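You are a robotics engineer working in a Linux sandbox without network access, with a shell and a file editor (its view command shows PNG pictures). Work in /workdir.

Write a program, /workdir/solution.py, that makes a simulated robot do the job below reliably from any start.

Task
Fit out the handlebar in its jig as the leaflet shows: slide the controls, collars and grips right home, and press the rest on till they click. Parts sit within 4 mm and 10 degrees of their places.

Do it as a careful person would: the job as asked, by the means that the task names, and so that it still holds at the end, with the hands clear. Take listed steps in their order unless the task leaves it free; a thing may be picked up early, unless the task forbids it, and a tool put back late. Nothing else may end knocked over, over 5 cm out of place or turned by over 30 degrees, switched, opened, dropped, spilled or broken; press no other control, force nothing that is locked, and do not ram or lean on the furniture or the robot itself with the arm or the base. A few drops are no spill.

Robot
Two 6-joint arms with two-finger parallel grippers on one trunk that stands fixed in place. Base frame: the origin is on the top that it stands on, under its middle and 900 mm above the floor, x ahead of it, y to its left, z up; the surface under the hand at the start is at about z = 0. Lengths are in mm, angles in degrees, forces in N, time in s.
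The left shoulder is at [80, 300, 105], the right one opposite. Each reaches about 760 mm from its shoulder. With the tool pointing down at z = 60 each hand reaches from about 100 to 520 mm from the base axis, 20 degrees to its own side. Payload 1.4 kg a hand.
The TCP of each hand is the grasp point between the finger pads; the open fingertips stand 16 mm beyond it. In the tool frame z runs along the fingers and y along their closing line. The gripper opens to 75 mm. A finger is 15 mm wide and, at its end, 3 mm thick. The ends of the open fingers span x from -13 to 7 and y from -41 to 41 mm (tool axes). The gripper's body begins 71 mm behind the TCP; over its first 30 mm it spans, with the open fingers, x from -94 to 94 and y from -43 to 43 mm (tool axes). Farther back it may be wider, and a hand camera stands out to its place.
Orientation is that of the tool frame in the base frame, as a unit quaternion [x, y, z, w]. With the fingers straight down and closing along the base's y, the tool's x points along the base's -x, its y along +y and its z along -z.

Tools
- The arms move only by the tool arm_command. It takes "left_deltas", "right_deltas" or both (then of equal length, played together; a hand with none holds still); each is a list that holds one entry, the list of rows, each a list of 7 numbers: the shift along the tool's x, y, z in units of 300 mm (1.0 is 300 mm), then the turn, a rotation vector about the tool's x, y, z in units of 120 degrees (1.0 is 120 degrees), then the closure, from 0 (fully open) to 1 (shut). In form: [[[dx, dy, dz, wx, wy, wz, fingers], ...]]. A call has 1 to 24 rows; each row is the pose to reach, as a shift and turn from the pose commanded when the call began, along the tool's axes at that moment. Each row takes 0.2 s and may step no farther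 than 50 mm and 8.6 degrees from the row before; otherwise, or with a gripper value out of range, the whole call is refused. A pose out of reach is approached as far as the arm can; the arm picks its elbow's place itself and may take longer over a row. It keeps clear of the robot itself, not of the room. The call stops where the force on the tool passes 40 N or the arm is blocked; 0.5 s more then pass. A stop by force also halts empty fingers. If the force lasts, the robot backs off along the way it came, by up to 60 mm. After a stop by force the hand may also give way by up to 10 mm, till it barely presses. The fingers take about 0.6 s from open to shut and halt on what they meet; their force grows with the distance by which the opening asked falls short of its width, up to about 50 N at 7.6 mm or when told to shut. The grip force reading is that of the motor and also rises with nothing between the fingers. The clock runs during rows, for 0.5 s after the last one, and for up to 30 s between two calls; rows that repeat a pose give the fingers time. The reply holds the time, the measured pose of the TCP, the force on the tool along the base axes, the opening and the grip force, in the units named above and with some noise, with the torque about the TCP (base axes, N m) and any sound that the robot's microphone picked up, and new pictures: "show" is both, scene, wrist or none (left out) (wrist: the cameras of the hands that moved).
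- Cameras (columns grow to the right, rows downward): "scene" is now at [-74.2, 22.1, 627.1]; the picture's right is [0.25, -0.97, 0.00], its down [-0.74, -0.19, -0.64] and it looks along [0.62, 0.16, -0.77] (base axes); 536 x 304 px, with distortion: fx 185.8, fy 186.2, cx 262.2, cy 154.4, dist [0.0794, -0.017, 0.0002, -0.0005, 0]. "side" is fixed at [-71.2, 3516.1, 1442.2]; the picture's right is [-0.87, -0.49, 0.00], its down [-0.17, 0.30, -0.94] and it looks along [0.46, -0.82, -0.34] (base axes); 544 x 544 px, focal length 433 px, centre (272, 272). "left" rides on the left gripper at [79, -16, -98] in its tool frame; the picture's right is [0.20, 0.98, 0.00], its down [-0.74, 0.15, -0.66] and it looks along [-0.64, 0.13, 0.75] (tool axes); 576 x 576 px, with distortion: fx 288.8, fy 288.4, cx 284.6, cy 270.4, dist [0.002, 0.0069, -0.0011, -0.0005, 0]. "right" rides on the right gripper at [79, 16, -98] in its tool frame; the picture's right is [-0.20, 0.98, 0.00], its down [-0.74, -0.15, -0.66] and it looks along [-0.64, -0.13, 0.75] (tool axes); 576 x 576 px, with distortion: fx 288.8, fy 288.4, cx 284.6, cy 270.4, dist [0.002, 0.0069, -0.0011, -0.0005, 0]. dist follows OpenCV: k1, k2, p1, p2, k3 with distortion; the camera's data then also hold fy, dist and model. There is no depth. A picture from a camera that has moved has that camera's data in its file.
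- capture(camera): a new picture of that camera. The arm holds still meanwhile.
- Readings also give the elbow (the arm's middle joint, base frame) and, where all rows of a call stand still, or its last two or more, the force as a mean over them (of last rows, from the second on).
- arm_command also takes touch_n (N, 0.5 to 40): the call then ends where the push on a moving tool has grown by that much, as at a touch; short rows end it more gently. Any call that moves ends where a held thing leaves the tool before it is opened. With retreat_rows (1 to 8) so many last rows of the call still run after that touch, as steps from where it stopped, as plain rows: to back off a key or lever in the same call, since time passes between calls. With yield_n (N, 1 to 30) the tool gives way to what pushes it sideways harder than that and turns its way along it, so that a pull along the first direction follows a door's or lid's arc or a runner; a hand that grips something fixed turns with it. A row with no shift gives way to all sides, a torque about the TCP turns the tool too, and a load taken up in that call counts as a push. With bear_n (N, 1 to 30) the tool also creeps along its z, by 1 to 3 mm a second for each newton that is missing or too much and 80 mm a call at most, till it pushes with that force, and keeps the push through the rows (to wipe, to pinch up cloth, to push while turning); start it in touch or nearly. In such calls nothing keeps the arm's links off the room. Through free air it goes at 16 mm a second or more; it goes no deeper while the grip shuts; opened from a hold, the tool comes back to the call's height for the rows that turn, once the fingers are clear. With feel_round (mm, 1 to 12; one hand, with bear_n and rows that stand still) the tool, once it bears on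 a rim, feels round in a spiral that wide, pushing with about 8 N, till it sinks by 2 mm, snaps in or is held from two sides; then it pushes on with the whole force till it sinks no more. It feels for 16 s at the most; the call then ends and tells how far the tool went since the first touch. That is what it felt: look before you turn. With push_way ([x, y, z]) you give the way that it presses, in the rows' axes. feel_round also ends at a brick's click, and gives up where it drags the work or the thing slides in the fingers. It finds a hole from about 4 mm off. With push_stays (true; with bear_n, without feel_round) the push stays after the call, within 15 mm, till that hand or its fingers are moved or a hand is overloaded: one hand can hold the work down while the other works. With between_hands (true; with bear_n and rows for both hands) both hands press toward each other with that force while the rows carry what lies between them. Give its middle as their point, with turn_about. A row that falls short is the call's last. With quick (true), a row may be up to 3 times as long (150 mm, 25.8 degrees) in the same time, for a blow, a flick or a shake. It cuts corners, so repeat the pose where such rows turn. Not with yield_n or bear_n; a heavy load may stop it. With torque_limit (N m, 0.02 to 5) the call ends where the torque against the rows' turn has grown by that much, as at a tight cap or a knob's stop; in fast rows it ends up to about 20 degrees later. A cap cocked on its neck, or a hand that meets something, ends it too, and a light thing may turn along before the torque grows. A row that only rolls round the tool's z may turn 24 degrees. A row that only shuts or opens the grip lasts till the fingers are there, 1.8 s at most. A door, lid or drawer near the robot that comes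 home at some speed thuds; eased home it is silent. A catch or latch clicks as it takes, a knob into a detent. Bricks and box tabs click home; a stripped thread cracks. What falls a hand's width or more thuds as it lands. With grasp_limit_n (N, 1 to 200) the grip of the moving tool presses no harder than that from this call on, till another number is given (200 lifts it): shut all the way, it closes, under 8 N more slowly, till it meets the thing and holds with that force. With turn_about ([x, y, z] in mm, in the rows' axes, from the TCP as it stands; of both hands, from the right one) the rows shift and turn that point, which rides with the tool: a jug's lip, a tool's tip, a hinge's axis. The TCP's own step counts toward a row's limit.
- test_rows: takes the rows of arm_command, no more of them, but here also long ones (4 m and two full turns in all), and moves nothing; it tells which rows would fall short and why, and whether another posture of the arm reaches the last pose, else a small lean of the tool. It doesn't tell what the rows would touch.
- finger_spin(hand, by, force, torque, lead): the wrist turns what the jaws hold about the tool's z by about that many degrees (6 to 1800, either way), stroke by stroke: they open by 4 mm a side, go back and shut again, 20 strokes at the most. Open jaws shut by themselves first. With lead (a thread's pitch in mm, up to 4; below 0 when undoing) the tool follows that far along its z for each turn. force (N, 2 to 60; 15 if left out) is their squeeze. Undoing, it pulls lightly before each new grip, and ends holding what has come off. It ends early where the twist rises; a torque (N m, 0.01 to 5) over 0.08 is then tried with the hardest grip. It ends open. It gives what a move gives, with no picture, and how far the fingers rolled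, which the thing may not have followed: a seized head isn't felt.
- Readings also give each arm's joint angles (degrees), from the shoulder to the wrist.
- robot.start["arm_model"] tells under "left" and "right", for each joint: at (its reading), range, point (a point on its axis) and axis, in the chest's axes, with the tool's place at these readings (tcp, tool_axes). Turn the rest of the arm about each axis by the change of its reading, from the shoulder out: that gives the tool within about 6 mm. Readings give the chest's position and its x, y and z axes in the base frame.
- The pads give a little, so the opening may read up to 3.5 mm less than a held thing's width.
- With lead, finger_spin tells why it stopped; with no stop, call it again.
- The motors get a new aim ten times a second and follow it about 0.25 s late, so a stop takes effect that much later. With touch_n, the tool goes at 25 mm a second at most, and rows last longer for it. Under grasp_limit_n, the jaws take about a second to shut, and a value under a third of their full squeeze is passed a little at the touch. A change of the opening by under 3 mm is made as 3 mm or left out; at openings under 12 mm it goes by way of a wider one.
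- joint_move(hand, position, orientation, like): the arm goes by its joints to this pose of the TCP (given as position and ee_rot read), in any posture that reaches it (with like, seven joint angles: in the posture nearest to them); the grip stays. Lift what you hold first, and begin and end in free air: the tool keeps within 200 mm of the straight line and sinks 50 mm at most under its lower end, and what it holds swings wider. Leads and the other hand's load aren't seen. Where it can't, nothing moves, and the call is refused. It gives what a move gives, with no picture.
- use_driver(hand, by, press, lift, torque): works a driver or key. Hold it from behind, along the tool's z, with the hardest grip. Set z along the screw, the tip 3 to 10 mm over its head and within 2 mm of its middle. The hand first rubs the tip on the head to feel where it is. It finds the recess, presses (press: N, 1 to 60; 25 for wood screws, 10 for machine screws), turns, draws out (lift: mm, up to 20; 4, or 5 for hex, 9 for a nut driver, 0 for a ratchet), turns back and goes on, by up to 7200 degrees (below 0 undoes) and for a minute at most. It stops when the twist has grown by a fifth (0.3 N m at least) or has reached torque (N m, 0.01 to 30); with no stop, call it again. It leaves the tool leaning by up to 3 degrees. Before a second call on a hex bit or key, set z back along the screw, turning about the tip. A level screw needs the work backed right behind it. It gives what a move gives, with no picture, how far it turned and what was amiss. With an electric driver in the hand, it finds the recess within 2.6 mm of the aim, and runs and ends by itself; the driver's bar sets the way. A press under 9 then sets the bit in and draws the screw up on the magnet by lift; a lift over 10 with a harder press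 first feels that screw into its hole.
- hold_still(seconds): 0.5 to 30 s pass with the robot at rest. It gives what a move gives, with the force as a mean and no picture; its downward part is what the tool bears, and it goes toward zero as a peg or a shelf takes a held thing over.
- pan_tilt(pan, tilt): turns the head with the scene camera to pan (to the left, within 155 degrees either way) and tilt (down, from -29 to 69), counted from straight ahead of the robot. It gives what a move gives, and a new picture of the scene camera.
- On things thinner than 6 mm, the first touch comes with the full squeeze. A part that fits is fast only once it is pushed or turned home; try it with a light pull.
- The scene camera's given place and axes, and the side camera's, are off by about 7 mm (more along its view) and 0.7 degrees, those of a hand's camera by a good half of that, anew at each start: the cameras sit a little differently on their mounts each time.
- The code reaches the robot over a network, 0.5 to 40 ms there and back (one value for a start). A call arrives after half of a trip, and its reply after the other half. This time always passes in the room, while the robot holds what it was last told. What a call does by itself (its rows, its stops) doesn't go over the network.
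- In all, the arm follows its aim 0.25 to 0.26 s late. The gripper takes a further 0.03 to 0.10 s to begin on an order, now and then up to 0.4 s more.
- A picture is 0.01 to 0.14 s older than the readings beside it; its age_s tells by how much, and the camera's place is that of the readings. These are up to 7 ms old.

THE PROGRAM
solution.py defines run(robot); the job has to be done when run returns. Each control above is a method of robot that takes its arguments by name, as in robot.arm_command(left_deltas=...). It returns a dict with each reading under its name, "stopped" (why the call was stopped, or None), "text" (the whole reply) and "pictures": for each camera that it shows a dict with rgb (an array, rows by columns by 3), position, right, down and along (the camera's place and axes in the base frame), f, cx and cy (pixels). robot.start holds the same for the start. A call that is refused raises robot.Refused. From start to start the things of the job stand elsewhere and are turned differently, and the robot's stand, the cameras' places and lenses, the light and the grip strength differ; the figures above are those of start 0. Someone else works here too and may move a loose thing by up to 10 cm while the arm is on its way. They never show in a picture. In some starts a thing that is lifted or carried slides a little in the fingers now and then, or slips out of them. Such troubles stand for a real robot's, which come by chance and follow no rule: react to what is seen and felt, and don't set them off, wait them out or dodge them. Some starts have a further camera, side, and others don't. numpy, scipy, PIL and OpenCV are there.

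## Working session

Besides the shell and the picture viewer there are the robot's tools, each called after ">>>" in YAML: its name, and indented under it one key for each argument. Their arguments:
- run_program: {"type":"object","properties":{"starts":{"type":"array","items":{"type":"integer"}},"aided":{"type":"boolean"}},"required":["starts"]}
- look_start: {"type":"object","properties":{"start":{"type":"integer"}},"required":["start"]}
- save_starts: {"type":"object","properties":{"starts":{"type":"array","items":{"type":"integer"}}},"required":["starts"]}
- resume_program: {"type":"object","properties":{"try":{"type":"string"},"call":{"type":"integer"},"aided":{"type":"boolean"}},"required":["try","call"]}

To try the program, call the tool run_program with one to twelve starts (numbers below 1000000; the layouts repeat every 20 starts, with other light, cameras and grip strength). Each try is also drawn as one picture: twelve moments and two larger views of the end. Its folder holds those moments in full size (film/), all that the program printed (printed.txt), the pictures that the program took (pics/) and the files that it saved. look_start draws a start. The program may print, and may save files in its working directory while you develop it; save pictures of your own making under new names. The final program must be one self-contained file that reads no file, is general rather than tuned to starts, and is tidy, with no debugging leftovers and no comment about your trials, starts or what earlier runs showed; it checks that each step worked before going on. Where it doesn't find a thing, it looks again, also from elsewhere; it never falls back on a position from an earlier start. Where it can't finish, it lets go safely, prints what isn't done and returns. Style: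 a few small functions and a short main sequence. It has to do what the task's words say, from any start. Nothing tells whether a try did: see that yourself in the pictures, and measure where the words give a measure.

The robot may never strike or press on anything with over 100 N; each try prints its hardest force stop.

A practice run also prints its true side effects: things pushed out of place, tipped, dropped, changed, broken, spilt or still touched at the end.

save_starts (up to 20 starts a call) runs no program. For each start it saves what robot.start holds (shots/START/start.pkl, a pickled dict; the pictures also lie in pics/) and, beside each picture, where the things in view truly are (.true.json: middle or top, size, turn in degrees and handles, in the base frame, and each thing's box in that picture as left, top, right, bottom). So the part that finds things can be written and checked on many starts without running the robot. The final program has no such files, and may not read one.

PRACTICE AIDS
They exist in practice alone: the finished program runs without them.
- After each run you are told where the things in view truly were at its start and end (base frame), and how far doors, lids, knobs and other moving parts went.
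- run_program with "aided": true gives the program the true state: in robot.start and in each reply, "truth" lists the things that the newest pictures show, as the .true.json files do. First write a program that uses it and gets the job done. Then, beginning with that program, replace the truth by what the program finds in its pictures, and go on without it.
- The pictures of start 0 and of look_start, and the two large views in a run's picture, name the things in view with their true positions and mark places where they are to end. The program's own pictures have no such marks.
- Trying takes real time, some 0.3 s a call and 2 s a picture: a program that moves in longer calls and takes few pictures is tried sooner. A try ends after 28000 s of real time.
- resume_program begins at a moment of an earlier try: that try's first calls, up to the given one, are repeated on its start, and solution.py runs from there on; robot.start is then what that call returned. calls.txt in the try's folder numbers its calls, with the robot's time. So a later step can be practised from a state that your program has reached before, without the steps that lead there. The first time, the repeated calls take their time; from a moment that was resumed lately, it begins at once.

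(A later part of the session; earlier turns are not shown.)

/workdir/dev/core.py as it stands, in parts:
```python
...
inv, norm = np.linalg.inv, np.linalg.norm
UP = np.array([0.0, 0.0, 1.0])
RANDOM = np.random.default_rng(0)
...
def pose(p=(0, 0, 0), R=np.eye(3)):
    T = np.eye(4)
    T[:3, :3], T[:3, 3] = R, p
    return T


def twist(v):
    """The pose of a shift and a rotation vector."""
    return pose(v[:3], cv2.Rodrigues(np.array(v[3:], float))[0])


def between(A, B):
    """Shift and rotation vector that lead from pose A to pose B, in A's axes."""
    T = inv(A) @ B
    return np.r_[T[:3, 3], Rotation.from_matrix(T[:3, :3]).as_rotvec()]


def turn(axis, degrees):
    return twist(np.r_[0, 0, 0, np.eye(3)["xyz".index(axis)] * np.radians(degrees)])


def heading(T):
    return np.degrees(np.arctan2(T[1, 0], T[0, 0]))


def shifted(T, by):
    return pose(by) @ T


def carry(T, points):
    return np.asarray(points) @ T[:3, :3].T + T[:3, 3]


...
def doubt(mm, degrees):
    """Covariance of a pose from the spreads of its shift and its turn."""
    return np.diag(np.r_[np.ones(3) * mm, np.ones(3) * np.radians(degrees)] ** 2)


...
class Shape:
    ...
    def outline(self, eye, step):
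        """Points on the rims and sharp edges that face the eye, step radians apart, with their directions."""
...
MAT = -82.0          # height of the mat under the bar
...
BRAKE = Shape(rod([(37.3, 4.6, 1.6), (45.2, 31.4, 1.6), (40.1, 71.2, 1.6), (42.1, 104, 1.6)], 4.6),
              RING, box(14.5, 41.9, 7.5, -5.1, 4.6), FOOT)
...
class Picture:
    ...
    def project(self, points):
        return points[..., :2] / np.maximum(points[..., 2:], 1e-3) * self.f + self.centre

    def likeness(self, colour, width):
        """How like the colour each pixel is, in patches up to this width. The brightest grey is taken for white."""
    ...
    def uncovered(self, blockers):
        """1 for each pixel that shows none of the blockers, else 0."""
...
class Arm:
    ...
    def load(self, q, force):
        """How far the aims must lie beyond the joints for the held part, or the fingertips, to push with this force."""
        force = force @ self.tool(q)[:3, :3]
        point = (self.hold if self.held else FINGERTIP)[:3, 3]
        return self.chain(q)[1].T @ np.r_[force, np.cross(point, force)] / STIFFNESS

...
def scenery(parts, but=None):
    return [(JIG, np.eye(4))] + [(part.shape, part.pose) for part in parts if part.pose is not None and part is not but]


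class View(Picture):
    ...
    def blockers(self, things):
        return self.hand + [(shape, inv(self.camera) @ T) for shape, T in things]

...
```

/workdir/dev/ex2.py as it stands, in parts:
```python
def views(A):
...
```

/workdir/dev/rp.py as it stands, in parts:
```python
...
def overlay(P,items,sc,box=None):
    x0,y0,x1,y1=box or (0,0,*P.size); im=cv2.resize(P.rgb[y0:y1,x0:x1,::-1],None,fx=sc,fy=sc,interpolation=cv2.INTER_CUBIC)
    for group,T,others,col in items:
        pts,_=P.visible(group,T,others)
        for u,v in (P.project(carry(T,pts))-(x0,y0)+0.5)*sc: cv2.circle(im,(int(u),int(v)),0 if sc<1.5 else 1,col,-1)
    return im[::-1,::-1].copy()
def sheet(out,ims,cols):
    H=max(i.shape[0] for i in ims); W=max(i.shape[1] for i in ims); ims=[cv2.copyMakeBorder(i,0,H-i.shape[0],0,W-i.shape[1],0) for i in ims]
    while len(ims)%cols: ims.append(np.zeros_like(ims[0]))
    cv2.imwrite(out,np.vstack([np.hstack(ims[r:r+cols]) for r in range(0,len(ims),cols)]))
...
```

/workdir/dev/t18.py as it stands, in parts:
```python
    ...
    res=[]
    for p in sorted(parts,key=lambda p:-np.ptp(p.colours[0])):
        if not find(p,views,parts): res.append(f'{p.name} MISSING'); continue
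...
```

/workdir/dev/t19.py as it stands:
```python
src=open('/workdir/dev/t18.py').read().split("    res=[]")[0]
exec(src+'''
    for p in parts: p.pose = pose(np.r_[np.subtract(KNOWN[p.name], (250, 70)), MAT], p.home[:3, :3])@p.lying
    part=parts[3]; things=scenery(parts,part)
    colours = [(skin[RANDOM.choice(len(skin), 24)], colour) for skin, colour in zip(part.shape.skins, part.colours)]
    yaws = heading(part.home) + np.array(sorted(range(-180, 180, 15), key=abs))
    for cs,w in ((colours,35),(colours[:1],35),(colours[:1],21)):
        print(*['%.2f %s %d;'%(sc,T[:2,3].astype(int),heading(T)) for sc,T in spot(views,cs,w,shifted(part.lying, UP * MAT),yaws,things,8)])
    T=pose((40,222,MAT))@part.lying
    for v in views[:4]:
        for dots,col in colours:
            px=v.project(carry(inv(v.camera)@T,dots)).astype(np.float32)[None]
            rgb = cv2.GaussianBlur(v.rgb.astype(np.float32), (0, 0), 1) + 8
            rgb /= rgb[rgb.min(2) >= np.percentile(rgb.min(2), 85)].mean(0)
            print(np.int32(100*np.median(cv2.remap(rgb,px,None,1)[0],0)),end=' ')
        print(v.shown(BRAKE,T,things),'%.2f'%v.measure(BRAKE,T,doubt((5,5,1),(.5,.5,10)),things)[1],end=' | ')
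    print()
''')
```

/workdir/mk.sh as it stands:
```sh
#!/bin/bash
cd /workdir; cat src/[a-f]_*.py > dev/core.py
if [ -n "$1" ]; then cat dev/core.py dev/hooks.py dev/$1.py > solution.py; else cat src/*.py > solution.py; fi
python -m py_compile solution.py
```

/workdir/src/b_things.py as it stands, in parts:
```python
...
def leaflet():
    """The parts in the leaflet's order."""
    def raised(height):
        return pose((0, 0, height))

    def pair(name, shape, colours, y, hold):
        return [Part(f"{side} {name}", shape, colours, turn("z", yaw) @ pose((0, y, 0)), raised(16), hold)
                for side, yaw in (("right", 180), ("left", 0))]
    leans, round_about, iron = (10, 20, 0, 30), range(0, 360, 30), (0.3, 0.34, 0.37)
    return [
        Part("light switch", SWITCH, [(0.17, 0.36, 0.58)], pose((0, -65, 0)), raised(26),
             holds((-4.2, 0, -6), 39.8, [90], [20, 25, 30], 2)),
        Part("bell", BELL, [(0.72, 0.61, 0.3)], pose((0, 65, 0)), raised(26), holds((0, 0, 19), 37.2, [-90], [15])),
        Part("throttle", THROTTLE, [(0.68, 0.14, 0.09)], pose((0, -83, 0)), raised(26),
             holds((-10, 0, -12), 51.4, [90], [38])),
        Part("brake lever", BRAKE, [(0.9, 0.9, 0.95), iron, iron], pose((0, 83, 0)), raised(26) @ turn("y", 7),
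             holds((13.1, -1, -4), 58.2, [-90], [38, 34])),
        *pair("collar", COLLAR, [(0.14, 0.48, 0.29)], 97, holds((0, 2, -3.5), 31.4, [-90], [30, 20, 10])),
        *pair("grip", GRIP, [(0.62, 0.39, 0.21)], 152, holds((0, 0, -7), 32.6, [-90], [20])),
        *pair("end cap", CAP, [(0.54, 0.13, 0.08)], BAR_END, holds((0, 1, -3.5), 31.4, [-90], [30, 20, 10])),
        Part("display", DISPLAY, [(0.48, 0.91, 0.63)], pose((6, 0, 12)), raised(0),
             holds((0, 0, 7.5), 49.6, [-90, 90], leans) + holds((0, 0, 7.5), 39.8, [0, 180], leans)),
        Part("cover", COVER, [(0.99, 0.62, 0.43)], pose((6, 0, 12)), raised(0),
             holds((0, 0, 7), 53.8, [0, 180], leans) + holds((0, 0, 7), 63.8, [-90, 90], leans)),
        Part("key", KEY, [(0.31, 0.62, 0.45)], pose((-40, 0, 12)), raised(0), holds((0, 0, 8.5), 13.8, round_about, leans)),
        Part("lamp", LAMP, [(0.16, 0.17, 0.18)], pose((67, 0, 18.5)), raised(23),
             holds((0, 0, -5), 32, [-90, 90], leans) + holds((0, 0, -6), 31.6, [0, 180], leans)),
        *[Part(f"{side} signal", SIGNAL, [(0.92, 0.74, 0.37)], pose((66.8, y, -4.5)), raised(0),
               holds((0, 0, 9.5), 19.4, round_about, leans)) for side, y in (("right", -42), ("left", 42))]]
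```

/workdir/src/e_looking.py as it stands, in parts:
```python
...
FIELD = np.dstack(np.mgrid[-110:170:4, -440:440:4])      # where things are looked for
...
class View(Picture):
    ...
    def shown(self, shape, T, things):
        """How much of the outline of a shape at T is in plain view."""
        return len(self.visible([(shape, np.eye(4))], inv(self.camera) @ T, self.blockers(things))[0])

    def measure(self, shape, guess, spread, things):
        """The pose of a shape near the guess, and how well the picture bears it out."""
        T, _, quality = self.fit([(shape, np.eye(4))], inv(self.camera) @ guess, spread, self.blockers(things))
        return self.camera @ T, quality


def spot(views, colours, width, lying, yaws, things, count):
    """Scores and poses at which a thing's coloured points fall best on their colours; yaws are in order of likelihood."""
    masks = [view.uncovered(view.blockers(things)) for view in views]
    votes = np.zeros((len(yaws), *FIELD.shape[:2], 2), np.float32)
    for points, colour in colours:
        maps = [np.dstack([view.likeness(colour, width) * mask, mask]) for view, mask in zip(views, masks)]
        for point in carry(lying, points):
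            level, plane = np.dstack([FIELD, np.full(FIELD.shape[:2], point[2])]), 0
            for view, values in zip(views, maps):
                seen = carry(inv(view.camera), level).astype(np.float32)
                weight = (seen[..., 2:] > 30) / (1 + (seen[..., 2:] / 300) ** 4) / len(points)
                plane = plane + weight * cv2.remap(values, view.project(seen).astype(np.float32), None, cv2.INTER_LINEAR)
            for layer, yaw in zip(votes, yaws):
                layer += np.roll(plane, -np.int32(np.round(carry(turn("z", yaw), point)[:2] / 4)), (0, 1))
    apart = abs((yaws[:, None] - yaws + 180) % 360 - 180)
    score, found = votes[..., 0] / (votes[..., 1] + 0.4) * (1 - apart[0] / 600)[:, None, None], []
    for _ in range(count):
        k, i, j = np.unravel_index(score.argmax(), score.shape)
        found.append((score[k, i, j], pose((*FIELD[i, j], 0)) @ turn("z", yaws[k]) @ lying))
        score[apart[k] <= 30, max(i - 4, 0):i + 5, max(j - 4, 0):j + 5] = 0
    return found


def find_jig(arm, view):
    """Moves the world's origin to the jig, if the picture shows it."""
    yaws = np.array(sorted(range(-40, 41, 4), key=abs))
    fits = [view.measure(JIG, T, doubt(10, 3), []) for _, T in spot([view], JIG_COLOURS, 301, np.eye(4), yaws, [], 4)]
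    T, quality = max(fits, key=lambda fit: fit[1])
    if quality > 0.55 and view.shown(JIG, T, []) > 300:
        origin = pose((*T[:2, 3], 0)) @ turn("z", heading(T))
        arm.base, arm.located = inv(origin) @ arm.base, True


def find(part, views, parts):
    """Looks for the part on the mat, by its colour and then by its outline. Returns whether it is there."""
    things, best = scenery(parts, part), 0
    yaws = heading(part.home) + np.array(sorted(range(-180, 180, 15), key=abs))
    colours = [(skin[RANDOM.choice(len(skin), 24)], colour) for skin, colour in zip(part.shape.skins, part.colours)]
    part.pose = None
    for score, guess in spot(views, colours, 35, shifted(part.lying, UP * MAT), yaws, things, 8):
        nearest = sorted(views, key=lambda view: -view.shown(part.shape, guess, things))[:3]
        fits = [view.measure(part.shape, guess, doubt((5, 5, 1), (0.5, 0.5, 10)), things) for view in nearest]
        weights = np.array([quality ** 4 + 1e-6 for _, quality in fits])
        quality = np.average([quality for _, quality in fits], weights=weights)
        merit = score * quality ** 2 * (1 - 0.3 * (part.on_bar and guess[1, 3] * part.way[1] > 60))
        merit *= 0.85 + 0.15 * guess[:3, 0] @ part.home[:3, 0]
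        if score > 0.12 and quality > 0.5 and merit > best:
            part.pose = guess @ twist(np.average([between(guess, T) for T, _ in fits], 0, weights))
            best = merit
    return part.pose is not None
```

```bash
cd /workdir && export OMP_NUM_THREADS=1 OPENBLAS_NUM_THREADS=1 && cat > dev/t23.py <<'EOF'
ims=[]
src=open('/workdir/dev/t18.py').read().split("    res=[]")[0]
exec(src+'''
    part=parts[3]; things=scenery([],part)
    T=pose((40,222,MAT))@part.lying
    for v in views[1:4]:
        c=v.project(carry(inv(v.camera)@T,[(25,45,0)]))[0].astype(int); x0,y0=np.clip(c-(100,70),0,(376,436))
        ims.append(overlay(v,[([(BRAKE,np.eye(4))],inv(v.camera)@T,v.blockers(things),(255,0,255))],3,(x0,y0,x0+200,y0+140)))
''')
sheet('dev/o.png',ims,3)
EOF
python dev/t23.py "(6,8,4,2)" 4 6 9
```

```text
4 left True [-254.5  -93.5] 2 0.74 0.82 0.76 0.87 right True [-239.8 -100.8] 1 0.77 0.68 0.82 0.79
6 left True [-244.8  -60.9] 1 0.73 0.80 0.77 0.92 right True [-259.1  -60.2] 1 0.62 0.64 0.72 0.57
9 left True [-245.9  -65.5] 1 0.74 0.79 0.71 0.76 right True [-237.8  -81.4] -2 0.68 0.65 0.77 0.60
```

View /workdir/dev/o.png

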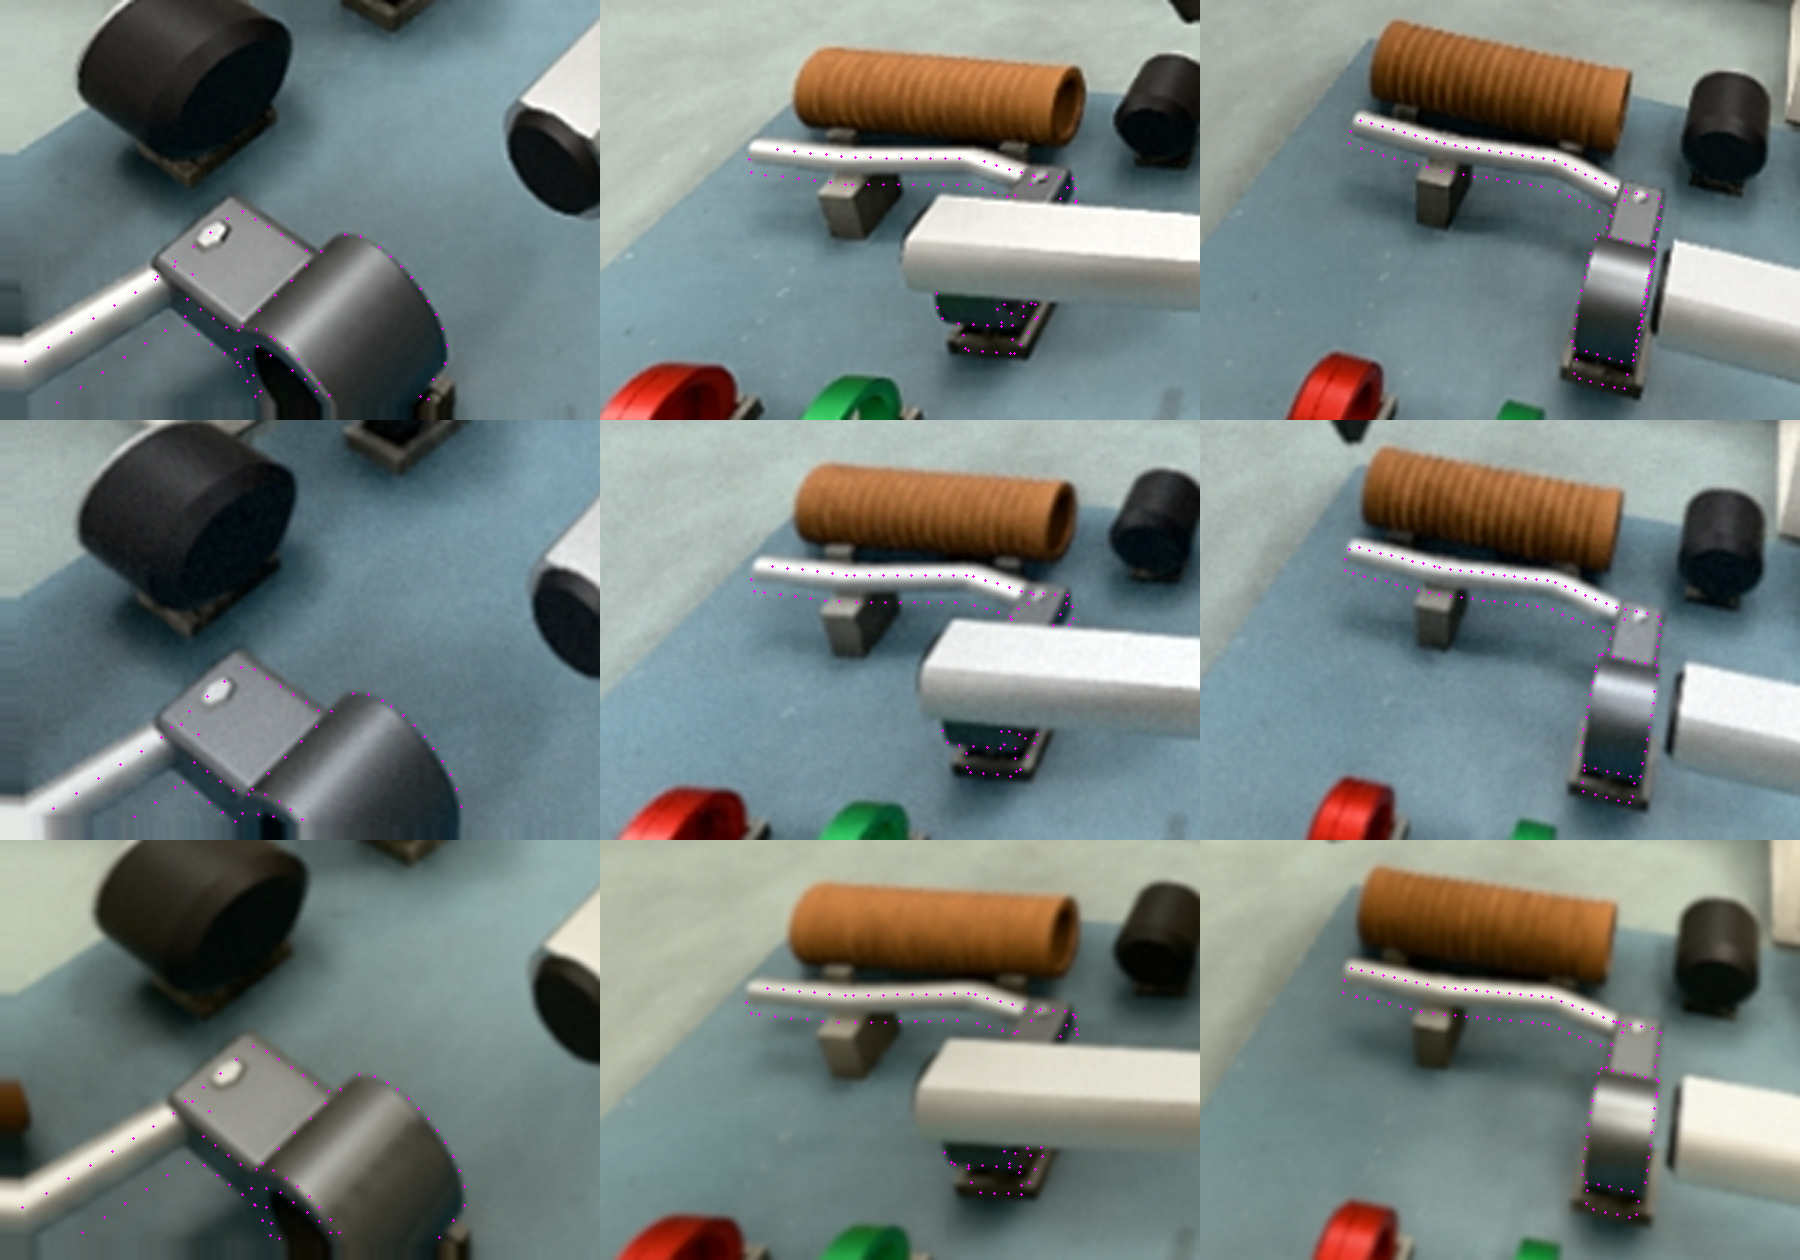

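```bash
cd /workdir && python - <<'EOF'
import json,glob
for n in (0,4,6,9):
    for f in sorted(glob.glob(f'shots/{n}/pics/*left*.true.json')):
        d=json.load(open(f)); d=d if isinstance(d,list) else d.get('things',d)
        for t in d:
            if 'brake' in t['name']: print(n,{k:v for k,v in t.items() if k!='box'})
EOF
grep -m6 "brake" runs/010_start1/log.txt | cut -c1-200;  grep -m6 "brake" runs/010_start0/log.txt | cut -c1-200
```

```text
0 {'name': 'hand brake lever', 'centre': [309.0, 340.0, 33.0], 'size': [113.0, 69.0, 42.0], 'yaw': -90.0, 'tilt': 0, 'foot_top_z': [12.0, 54.0]}
4 {'name': 'hand brake lever', 'centre': [309.0, 340.0, 33.0], 'size': [113.0, 69.0, 42.0], 'yaw': -90.0, 'tilt': 0, 'foot_top_z': [12.0, 54.0]}
6 {'name': 'hand brake lever', 'centre': [309.0, 340.0, 33.0], 'size': [113.0, 69.0, 42.0], 'yaw': -90.0, 'tilt': 0, 'foot_top_z': [12.0, 54.0]}
9 {'name': 'hand brake lever', 'centre': [309.0, 340.0, 33.0], 'size': [113.0, 69.0, 42.0], 'yaw': -90.0, 'tilt': 0, 'foot_top_z': [12.0, 54.0]}
[185] brake lever jq 0.69 q 0.70 rel [ 40.6 138.5 -54.5   0.7   7.3  -0.1] tcp [ 9.1 10.3 37.5] f [-0.7  0.5  0.6] op 69.9 true-est [1.7 0.2 1. ] yaw -89.0 tilt 7
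[187] brake lever jq 0.59 q 0.66 rel [ 41.6 138.8 -54.1   1.1   7.4   0.1] tcp [11.   7.8 23.4] f [-0.4  1.   1.1] op 69.9 true-est [ 0.9 -0.2  0.6] yaw -89.0 tilt 7
[189] brake lever jq 0.56 q 0.59 rel [ 41.7 138.9 -53.5   1.4   7.6   0.2] tcp [14.1  6.2 10.2] f [-1.5  0.5  1.1] op 69.9 true-est [ 0.8 -0.3 -0. ] yaw -89.0 tilt 7
[191] brake lever jq 0.59 q 0.61 rel [ 41.6 139.5 -53.2   1.7   7.8   0.2] tcp [12.4  6.  10.3] f [-2.8 -0.1 -0.6] op 69.9 true-est [ 0.9 -0.9 -0.2] yaw -89.0 tilt 7
[193] brake lever jq 0.67 q 0.60 rel [ 42.4 140.  -53.3   1.8   7.5   0.3] tcp [14.8  6.5 10.5] f [-2.7 -1.3 -1.2] op 69.9 true-est [ 0.1 -1.5 -0.2] yaw -89.0 tilt 7
[196] brake lever jq 0.64 q 0.61 rel [ 41.6 139.6 -53.8   0.2   5.8   0.5] tcp [14.2  7.9  9.1] f [0.1 1.  1.6] op 59.7 true-est [-0.1 -0.2 -0.7] yaw -88.0 tilt 5
```

```bash
cd /workdir && export OMP_NUM_THREADS=1 OPENBLAS_NUM_THREADS=1 && sed -i 's/raised(26) @ turn("y", 7)/raised(26)/; s/(0.9, 0.9, 0.95), iron, iron\]/(0.9, 0.9, 0.95), iron, steel]/; s/    leans, round_about, iron = (10, 20, 0, 30), range(0, 360, 30), (0.3, 0.34, 0.37)/    leans, round_about, iron, steel = (10, 20, 0, 30), range(0, 360, 30), (0.38, 0.4, 0.43), (0.64, 0.66, 0.7)/' src/b_things.py && sed -i 's/doubt((5, 5, 1), (0.5, 0.5, 10))/doubt((5, 5, 1), (0.5, 2, 10))/' src/e_looking.py && ./mk.sh e4 && python dev/t19.py "(6,8,4,2)" 4 6 8 9 | cut -c1-230
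```

```text
4 left True [-254.5  -93.5] 2 0.74 0.82 0.76 0.87 right True [-239.8 -100.8] 1 0.77 0.68 0.82 0.79
0.59 [118 256] 0; 0.56 [118 276] 0; 0.55 [118 164] 0; 0.55 [ 118 -216] 0; 0.55 [118 -24] 0; 0.53 [118 188] 0; 0.53 [118   0] 0; 0.53 [118 -48] 0;
0.71 [ 118 -136] 0; 0.70 [ 118 -116] 0; 0.70 [ 118 -160] 0; 0.69 [118 -96] 0; 0.68 [ 114 -228] 0; 0.68 [118 -76] 0; 0.68 [ 118 -180] 0; 0.66 [ 114 -200] 0;
0.53 [118 -80] 0; 0.50 [ 118 -104] 0; 0.49 [118 -60] 0; 0.46 [ 114 -228] 0; 0.46 [ 118 -180] 0; 0.46 [ 118 -136] 0; 0.45 [ 114 -208] 0; 0.44 [ 118 -160] 0;
[0 0 0] [0 0 0] [0 0 0] 0 0.00 | [0 0 0] [18 24 27] [56 57 60] 80 0.58 | [62 65 70] [82 84 86] [87 88 93] 77 0.64 | [61 66 69] [42 43 45] [56 58 61] 131 0.80 | 
6 left True [-244.8  -60.9] 1 0.74 0.80 0.75 0.91 right True [-259.1  -60.2] 1 0.70 0.61 0.76 0.56
0.57 [ 118 -216] 0; 0.57 [122 268] 0; 0.56 [118 -16] 0; 0.54 [ 126 -372] 0; 0.54 [118 -36] 0; 0.54 [114 248] 0; 0.54 [118 -60] 0; 0.53 [118 168] 0;
0.67 [118 -96] 0; 0.67 [ 118 -124] 0; 0.67 [ 118 -144] 0; 0.66 [118 -76] 0; 0.65 [ 118 -164] 0; 0.64 [ 114 -184] 0; 0.63 [ 114 -232] 0; 0.63 [118 -56] 0;
0.52 [118 -80] 0; 0.49 [ 118 -104] 0; 0.49 [118 -60] 0; 0.48 [ 114 -188] 0; 0.47 [ 114 -216] 0; 0.46 [ 118 -124] 0; 0.46 [ 118 -168] 0; 0.45 [ 118 -144] 0;
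[0 0 0] [0 0 0] [0 0 0] 0 0.00 | [0 0 0] [2 3 4] [60 62 66] 63 0.69 | [63 70 77] [58 61 63] [65 68 71] 82 0.61 | [62 67 72] [38 41 44] [68 70 75] 105 0.70 | 
8 left True [-251.6  -92.1] 2 0.78 0.83 0.78 0.92 right True [-239.8  -83.8] -1 0.68 0.65 0.78 0.67
0.63 [122 260] 0; 0.56 [ 122 -212] 0; 0.56 [122 204] 0; 0.56 [122 240] 0; 0.55 [122 280] 0; 0.54 [122 -48] 0; 0.53 [ 122 -192] 0; 0.52 [122 -68] 0;
0.67 [ 118 -144] 0; 0.67 [ 118 -108] 0; 0.66 [ 118 -184] 0; 0.65 [ 118 -204] 0; 0.65 [ 118 -164] 0; 0.65 [122 -88] 0; 0.64 [ 118 -224] 0; 0.62 [122 -68] 0;
0.49 [122 -88] 0; 0.48 [ 118 -192] 0; 0.48 [122 -68] 0; 0.48 [ 118 -172] 0; 0.47 [ 118 -108] 0; 0.47 [ 118 -220] 0; 0.46 [ 118 -152] 0; 0.45 [ 122 -128] 0;
[0 0 0] [0 0 0] [0 0 0] 0 0.00 | [0 0 0] [ 7 11 12] [45 49 52] 52 0.62 | [59 66 69] [47 52 54] [66 68 71] 80 0.75 | [55 60 64] [37 38 40] [58 60 64] 114 0.73 | 
9 left True [-245.9  -65.6] 1 0.74 0.79 0.71 0.75 right True [-237.8  -81.6] -2 0.59 0.64 0.80 0.63
0.55 [114 168] 0; 0.54 [118 264] 0; 0.53 [118 -20] 0; 0.53 [122 188] 0; 0.52 [118 -60] 0; 0.52 [118 -40] 0; 0.52 [110 108] 0; 0.50 [ 118 -288] 0;
0.70 [118 -88] 0; 0.69 [ 118 -124] 0; 0.69 [118 -68] 0; 0.68 [ 118 -144] 0; 0.66 [118 -48] 0; 0.66 [ 118 -164] 0; 0.65 [ 114 -220] 0; 0.65 [ 118 -244] 0;
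0.52 [118 -72] 0; 0.50 [118 -92] 0; 0.48 [ 114 -208] 0; 0.47 [118 -52] 0; 0.45 [ 102 -188] -14; 0.45 [ 118 -228] 0; 0.45 [ 98 -76] -14; 0.45 [ 98 -56] -14;
[0 0 0] [0 0 0] [0 0 0] 0 0.00 | [0 0 0] [34 34 34] [62 63 66] 82 0.55 | [48 54 57] [74 75 76] [59 61 64] 78 0.57 | [48 51 52] [51 54 57] [69 70 74] 102 0.66 | 
```

```bash
cd /workdir && export OMP_NUM_THREADS=1 OPENBLAS_NUM_THREADS=1 && python - <<'EOF'
p='src/e_looking.py'; s=open(p).read()
a=s.index("def spot("); b=s.index("def find_jig")
s=s[:a]+'''def coverage(views, maps, points, yaws):
    """For each yaw and each place of the field, the mean of the views' maps (value, weight) at the points."""
    votes = np.zeros((len(yaws), *FIELD.shape[:2], 2), np.float32)
    for point in points:
        level, plane = np.dstack([FIELD, np.full(FIELD.shape[:2], point[2])]), 0
        for view, values in zip(views, maps):
            seen = carry(inv(view.camera), level).astype(np.float32)
            weight = (seen[..., 2:] > 30) / (1 + (seen[..., 2:] / 300) ** 4) / len(points)
            plane = plane + weight * cv2.remap(values, view.project(seen).astype(np.float32), None, cv2.INTER_LINEAR)
        for layer, yaw in zip(votes, yaws):
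            layer += np.roll(plane, -np.int32(np.round(carry(turn("z", yaw), point)[:2] / 4)), (0, 1))
    return votes[..., 0] / (votes[..., 1] + 0.3)


def spot(views, colours, width, lying, yaws, things, count):
    """Scores and poses at which a thing's coloured points fall best on their colours; the first yaw is the likeliest."""
    masks = [view.uncovered(view.blockers(things)) for view in views]
    apart = abs((yaws[:, None] - yaws + 180) % 360 - 180)
    score, found = (1 - apart[0] / 600)[:, None, None], []
    for points, colour in colours:
        maps = [np.dstack([view.likeness(colour, width) * mask, mask]) for view, mask in zip(views, masks)]
        score = score * coverage(views, maps, carry(lying, points), yaws) ** (1 / len(colours))
    for _ in range(count):
        k, i, j = np.unravel_index(score.argmax(), score.shape)
        found.append((score[k, i, j], pose((*FIELD[i, j], 0)) @ turn("z", yaws[k]) @ lying))
        score[apart[k] <= 30, max(i - 4, 0):i + 5, max(j - 4, 0):j + 5] = 0
    return found


'''+s[b:]
open(p,'w').write(s)
EOF
sed -i 's/(0.9, 0.9, 0.95), iron, steel\]/(0.8, 0.82, 0.85), iron, steel]/' src/b_things.py; sed -i 's/for cs,w in ((colours,35),(colours\[:1\],35),(colours\[:1\],21)):/for cs,w in ((colours,35),(colours,21)):/' dev/t19.py; ./mk.sh e4 && python dev/t19.py "(6,8,4,2)" 4 6 8 9 | cut -c1-230 | grep -v "^\[0"
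```

```text
4 left True [-254.5  -93.5] 2 0.74 0.82 0.76 0.87 right True [-239.8 -100.8] 1 0.77 0.68 0.82 0.79
0.50 [118 164] 0; 0.47 [ 114 -208] 0; 0.46 [ 118 -228] 0; 0.44 [ 118 -188] 0; 0.43 [114 184] 0; 0.43 [ 114 -256] 0; 0.42 [122  64] 0; 0.42 [102 116] 0;
0.34 [102 116] 0; 0.33 [106 156] 14; 0.31 [ 122 -192] 0; 0.31 [130 112] 29; 0.30 [ 42 216] 0; 0.30 [ 122 -172] 0; 0.30 [114 184] -29; 0.29 [134 136] 59;
6 left True [-244.8  -60.9] 1 0.74 0.80 0.75 0.91 right True [-259.2  -59.4] 1 0.69 0.60 0.76 0.62
0.49 [ 114 -212] 0; 0.48 [114 164] 0; 0.45 [134 160] 14; 0.44 [ 118 -232] 0; 0.43 [ 118 -192] 0; 0.43 [ 114 -260] 0; 0.42 [106 220] 0; 0.42 [114 124] 0;
0.32 [ 114 -200] 0; 0.32 [114 116] 14; 0.31 [ 118 -180] 0; 0.31 [ 114 -360] -14; 0.30 [ 42 220] 0; 0.28 [122 148] 29; 0.28 [ 122 -220] 14; 0.27 [ 118 -160] 0;
8 left True [-251.6  -92.1] 2 0.78 0.83 0.78 0.92 right True [-239.8  -83.8] -1 0.68 0.65 0.78 0.67
0.48 [ 118 -212] 0; 0.48 [118 172] 0; 0.47 [ 122 -192] 0; 0.44 [114 220] 0; 0.43 [138 164] 14; 0.41 [ 114 -252] 0; 0.41 [118 152] 14; 0.41 [114 120] 0;
0.33 [ 122 -188] 0; 0.30 [122 124] 14; 0.29 [110 156] 14; 0.29 [102 112] 0; 0.29 [ 114 -208] 0; 0.29 [ 122 -168] 0; 0.28 [122 104] 14; 0.27 [ 106 -348] -14;
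9 left True [-245.9  -65.6] 1 0.73 0.79 0.73 0.76 right True [-237.8  -81.9] -2 0.59 0.63 0.81 0.53
0.49 [114 168] 0; 0.45 [110 108] 0; 0.42 [106 128] 0; 0.40 [ 118 -216] 0; 0.40 [134 172] 14; 0.40 [ 114 -248] 0; 0.39 [122 148] 14; 0.39 [102 188] -14;
0.33 [110 112] 0; 0.29 [110  92] 0; 0.29 [130 116] 29; 0.28 [114 152] 14; 0.27 [106 132] 0; 0.27 [ 118 -184] 0; 0.26 [ 46 220] 0; 0.25 [110  72] 14;
```

```bash
cd /workdir && export OMP_NUM_THREADS=1 OPENBLAS_NUM_THREADS=1 && python - <<'EOF'
p='src/e_looking.py'; s=open(p).read()
a=s.index("def find(part")
s=s[:a]+'''def find(part, views, parts):
    """Looks for the part on the mat, by its colours and then by its outline. Returns whether it is there."""
    things, best, part.pose = scenery(parts, part), 0, None
    yaws = heading(part.home) + np.array(sorted(range(-180, 180, 15), key=abs))
    colours = [(skin[RANDOM.choice(len(skin), 24)], colour) for skin, colour in zip(part.shape.skins, part.colours)]
    width = 2 * max(int(np.ptp(part.shape.skins[0], axis=0).min()), 8) + 5
    for score, guess in spot(views, colours, width, shifted(part.lying, UP * MAT), yaws, things, 30):
        if score < max(0.12, 1.1 * best):
            break
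        nearest = sorted(views, key=lambda view: -view.shown(part.shape, guess, things))[:3]
        fits = [view.measure(part.shape, guess, doubt((5, 5, 1), (0.5, 2, 10)), things) for view in nearest]
        weights = np.array([quality ** 4 + 1e-6 for _, quality in fits])
        quality = np.average([quality for _, quality in fits], weights=weights)
        merit = score * quality ** 2 * (0.85 + 0.15 * guess[:3, 0] @ part.home[:3, 0])
        merit *= 0.7 if part.on_bar and guess[1, 3] * part.way[1] > 60 else 1
        if quality > 0.5 and merit > best:
            part.pose, best = guess @ twist(np.average([between(guess, T) for T, _ in fits], 0, weights)), merit
    return part.pose is not None
'''
open(p,'w').write(s)
p='dev/t18.py'; s=open(p).read()
s=s.replace("sorted(parts,key=lambda p:-np.ptp(p.colours[0]))","sorted(parts,key=lambda p:np.ptp(p.colours[0])<0.1)")
open(p,'w').write(s)
EOF
./mk.sh e4; (python dev/t18.py "(6,8,4,2)" 4 6 7 8 9 10 > /tmp/a.txt &  python dev/t18.py "(6,8,4,2)" 11 12 13 14 15 16 > /tmp/b.txt; wait); cat /tmp/a.txt /tmp/b.txt | grep -v "left True"
```

```text
     swit 1 bell 0 thro 0 coll 0 coll 0 grip 1 grip 0 cap 1 cap 1 disp 1 cove 1 key 1 sign 1 sign 1 leve 0 lamp 2 t 34
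     swit 1 bell 1 thro 1 coll 1 coll 1 grip 2 grip 1 cap 2 cap 1 disp 1 cove 1 key 1 sign 1 sign 1 leve 1 lamp 0 t 42
     swit 4/13 bell 1 thro 5 coll 2/4 coll 1 grip 14!!! grip 1 cap 607!!! cap 605!!! disp 2 cove 6 key 8!!! sign 5 sign 9!!! leve 0 lamp 1 t 45
     swit 0 bell 3 thro 0 coll 0 coll 1 grip 1 grip 1 cap 1 cap 1 disp 1 cove 1 key 1 sign 1 sign 1 leve 0 lamp 2 t 35
     swit 2 bell 1 thro 3 coll 1 coll 1 grip 8 grip 1 cap 2/5 cap 1 disp 1 cove 4 key 5 sign 4 sign 4 leve 1 lamp 2 t 45
     swit 1 bell 0 thro 1 coll 1 coll 1 grip 4/-8 grip 1 cap 2 cap 1 disp 2 cove 3 key 5 sign 4 sign 1 leve 1 lamp 2 t 39
     swit 0/-6 bell 1 thro 0 coll 0 coll 1 grip 1 grip 1 cap 0 cap 0 disp 1 cove 1 key 1 sign 1 sign 1 leve 1 lamp 2 t 38
     swit 1 bell 2 thro 2 coll 1 coll 1 grip 2 grip 0 cap 607!!! cap 607!!! disp 1 cove 1 key 1 sign 1 sign 1 leve 0 lamp 1 t 42
     swit 5/-4 bell 1 thro 3 coll 2 coll 1 grip 6 grip 0 cap 3 cap 1 disp 2 cove 4 key 5 sign 4 sign 6 leve 0 lamp 1/-179 t 42
     swit 2 bell 2 thro 0 coll 1 coll 1 grip 6 grip 0 cap 1 cap 2/-175 disp 2 cove 1 key 1 sign 1 sign 1 leve 0 lamp 2 t 43
     swit 1 bell 0 thro 3 coll 3 coll 0 grip 3 grip 1 cap 2 cap 1 disp 1 cove 3 key 1 sign 2 sign 2 leve 0 lamp 1 t 37
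     swit 1/-6 bell 1 thro 1 coll 1 coll 1 grip 0 grip 2 cap 0 cap 1 disp 2 cove 0 key 1 sign 0 sign 2 leve 0 lamp 2 t 35
```

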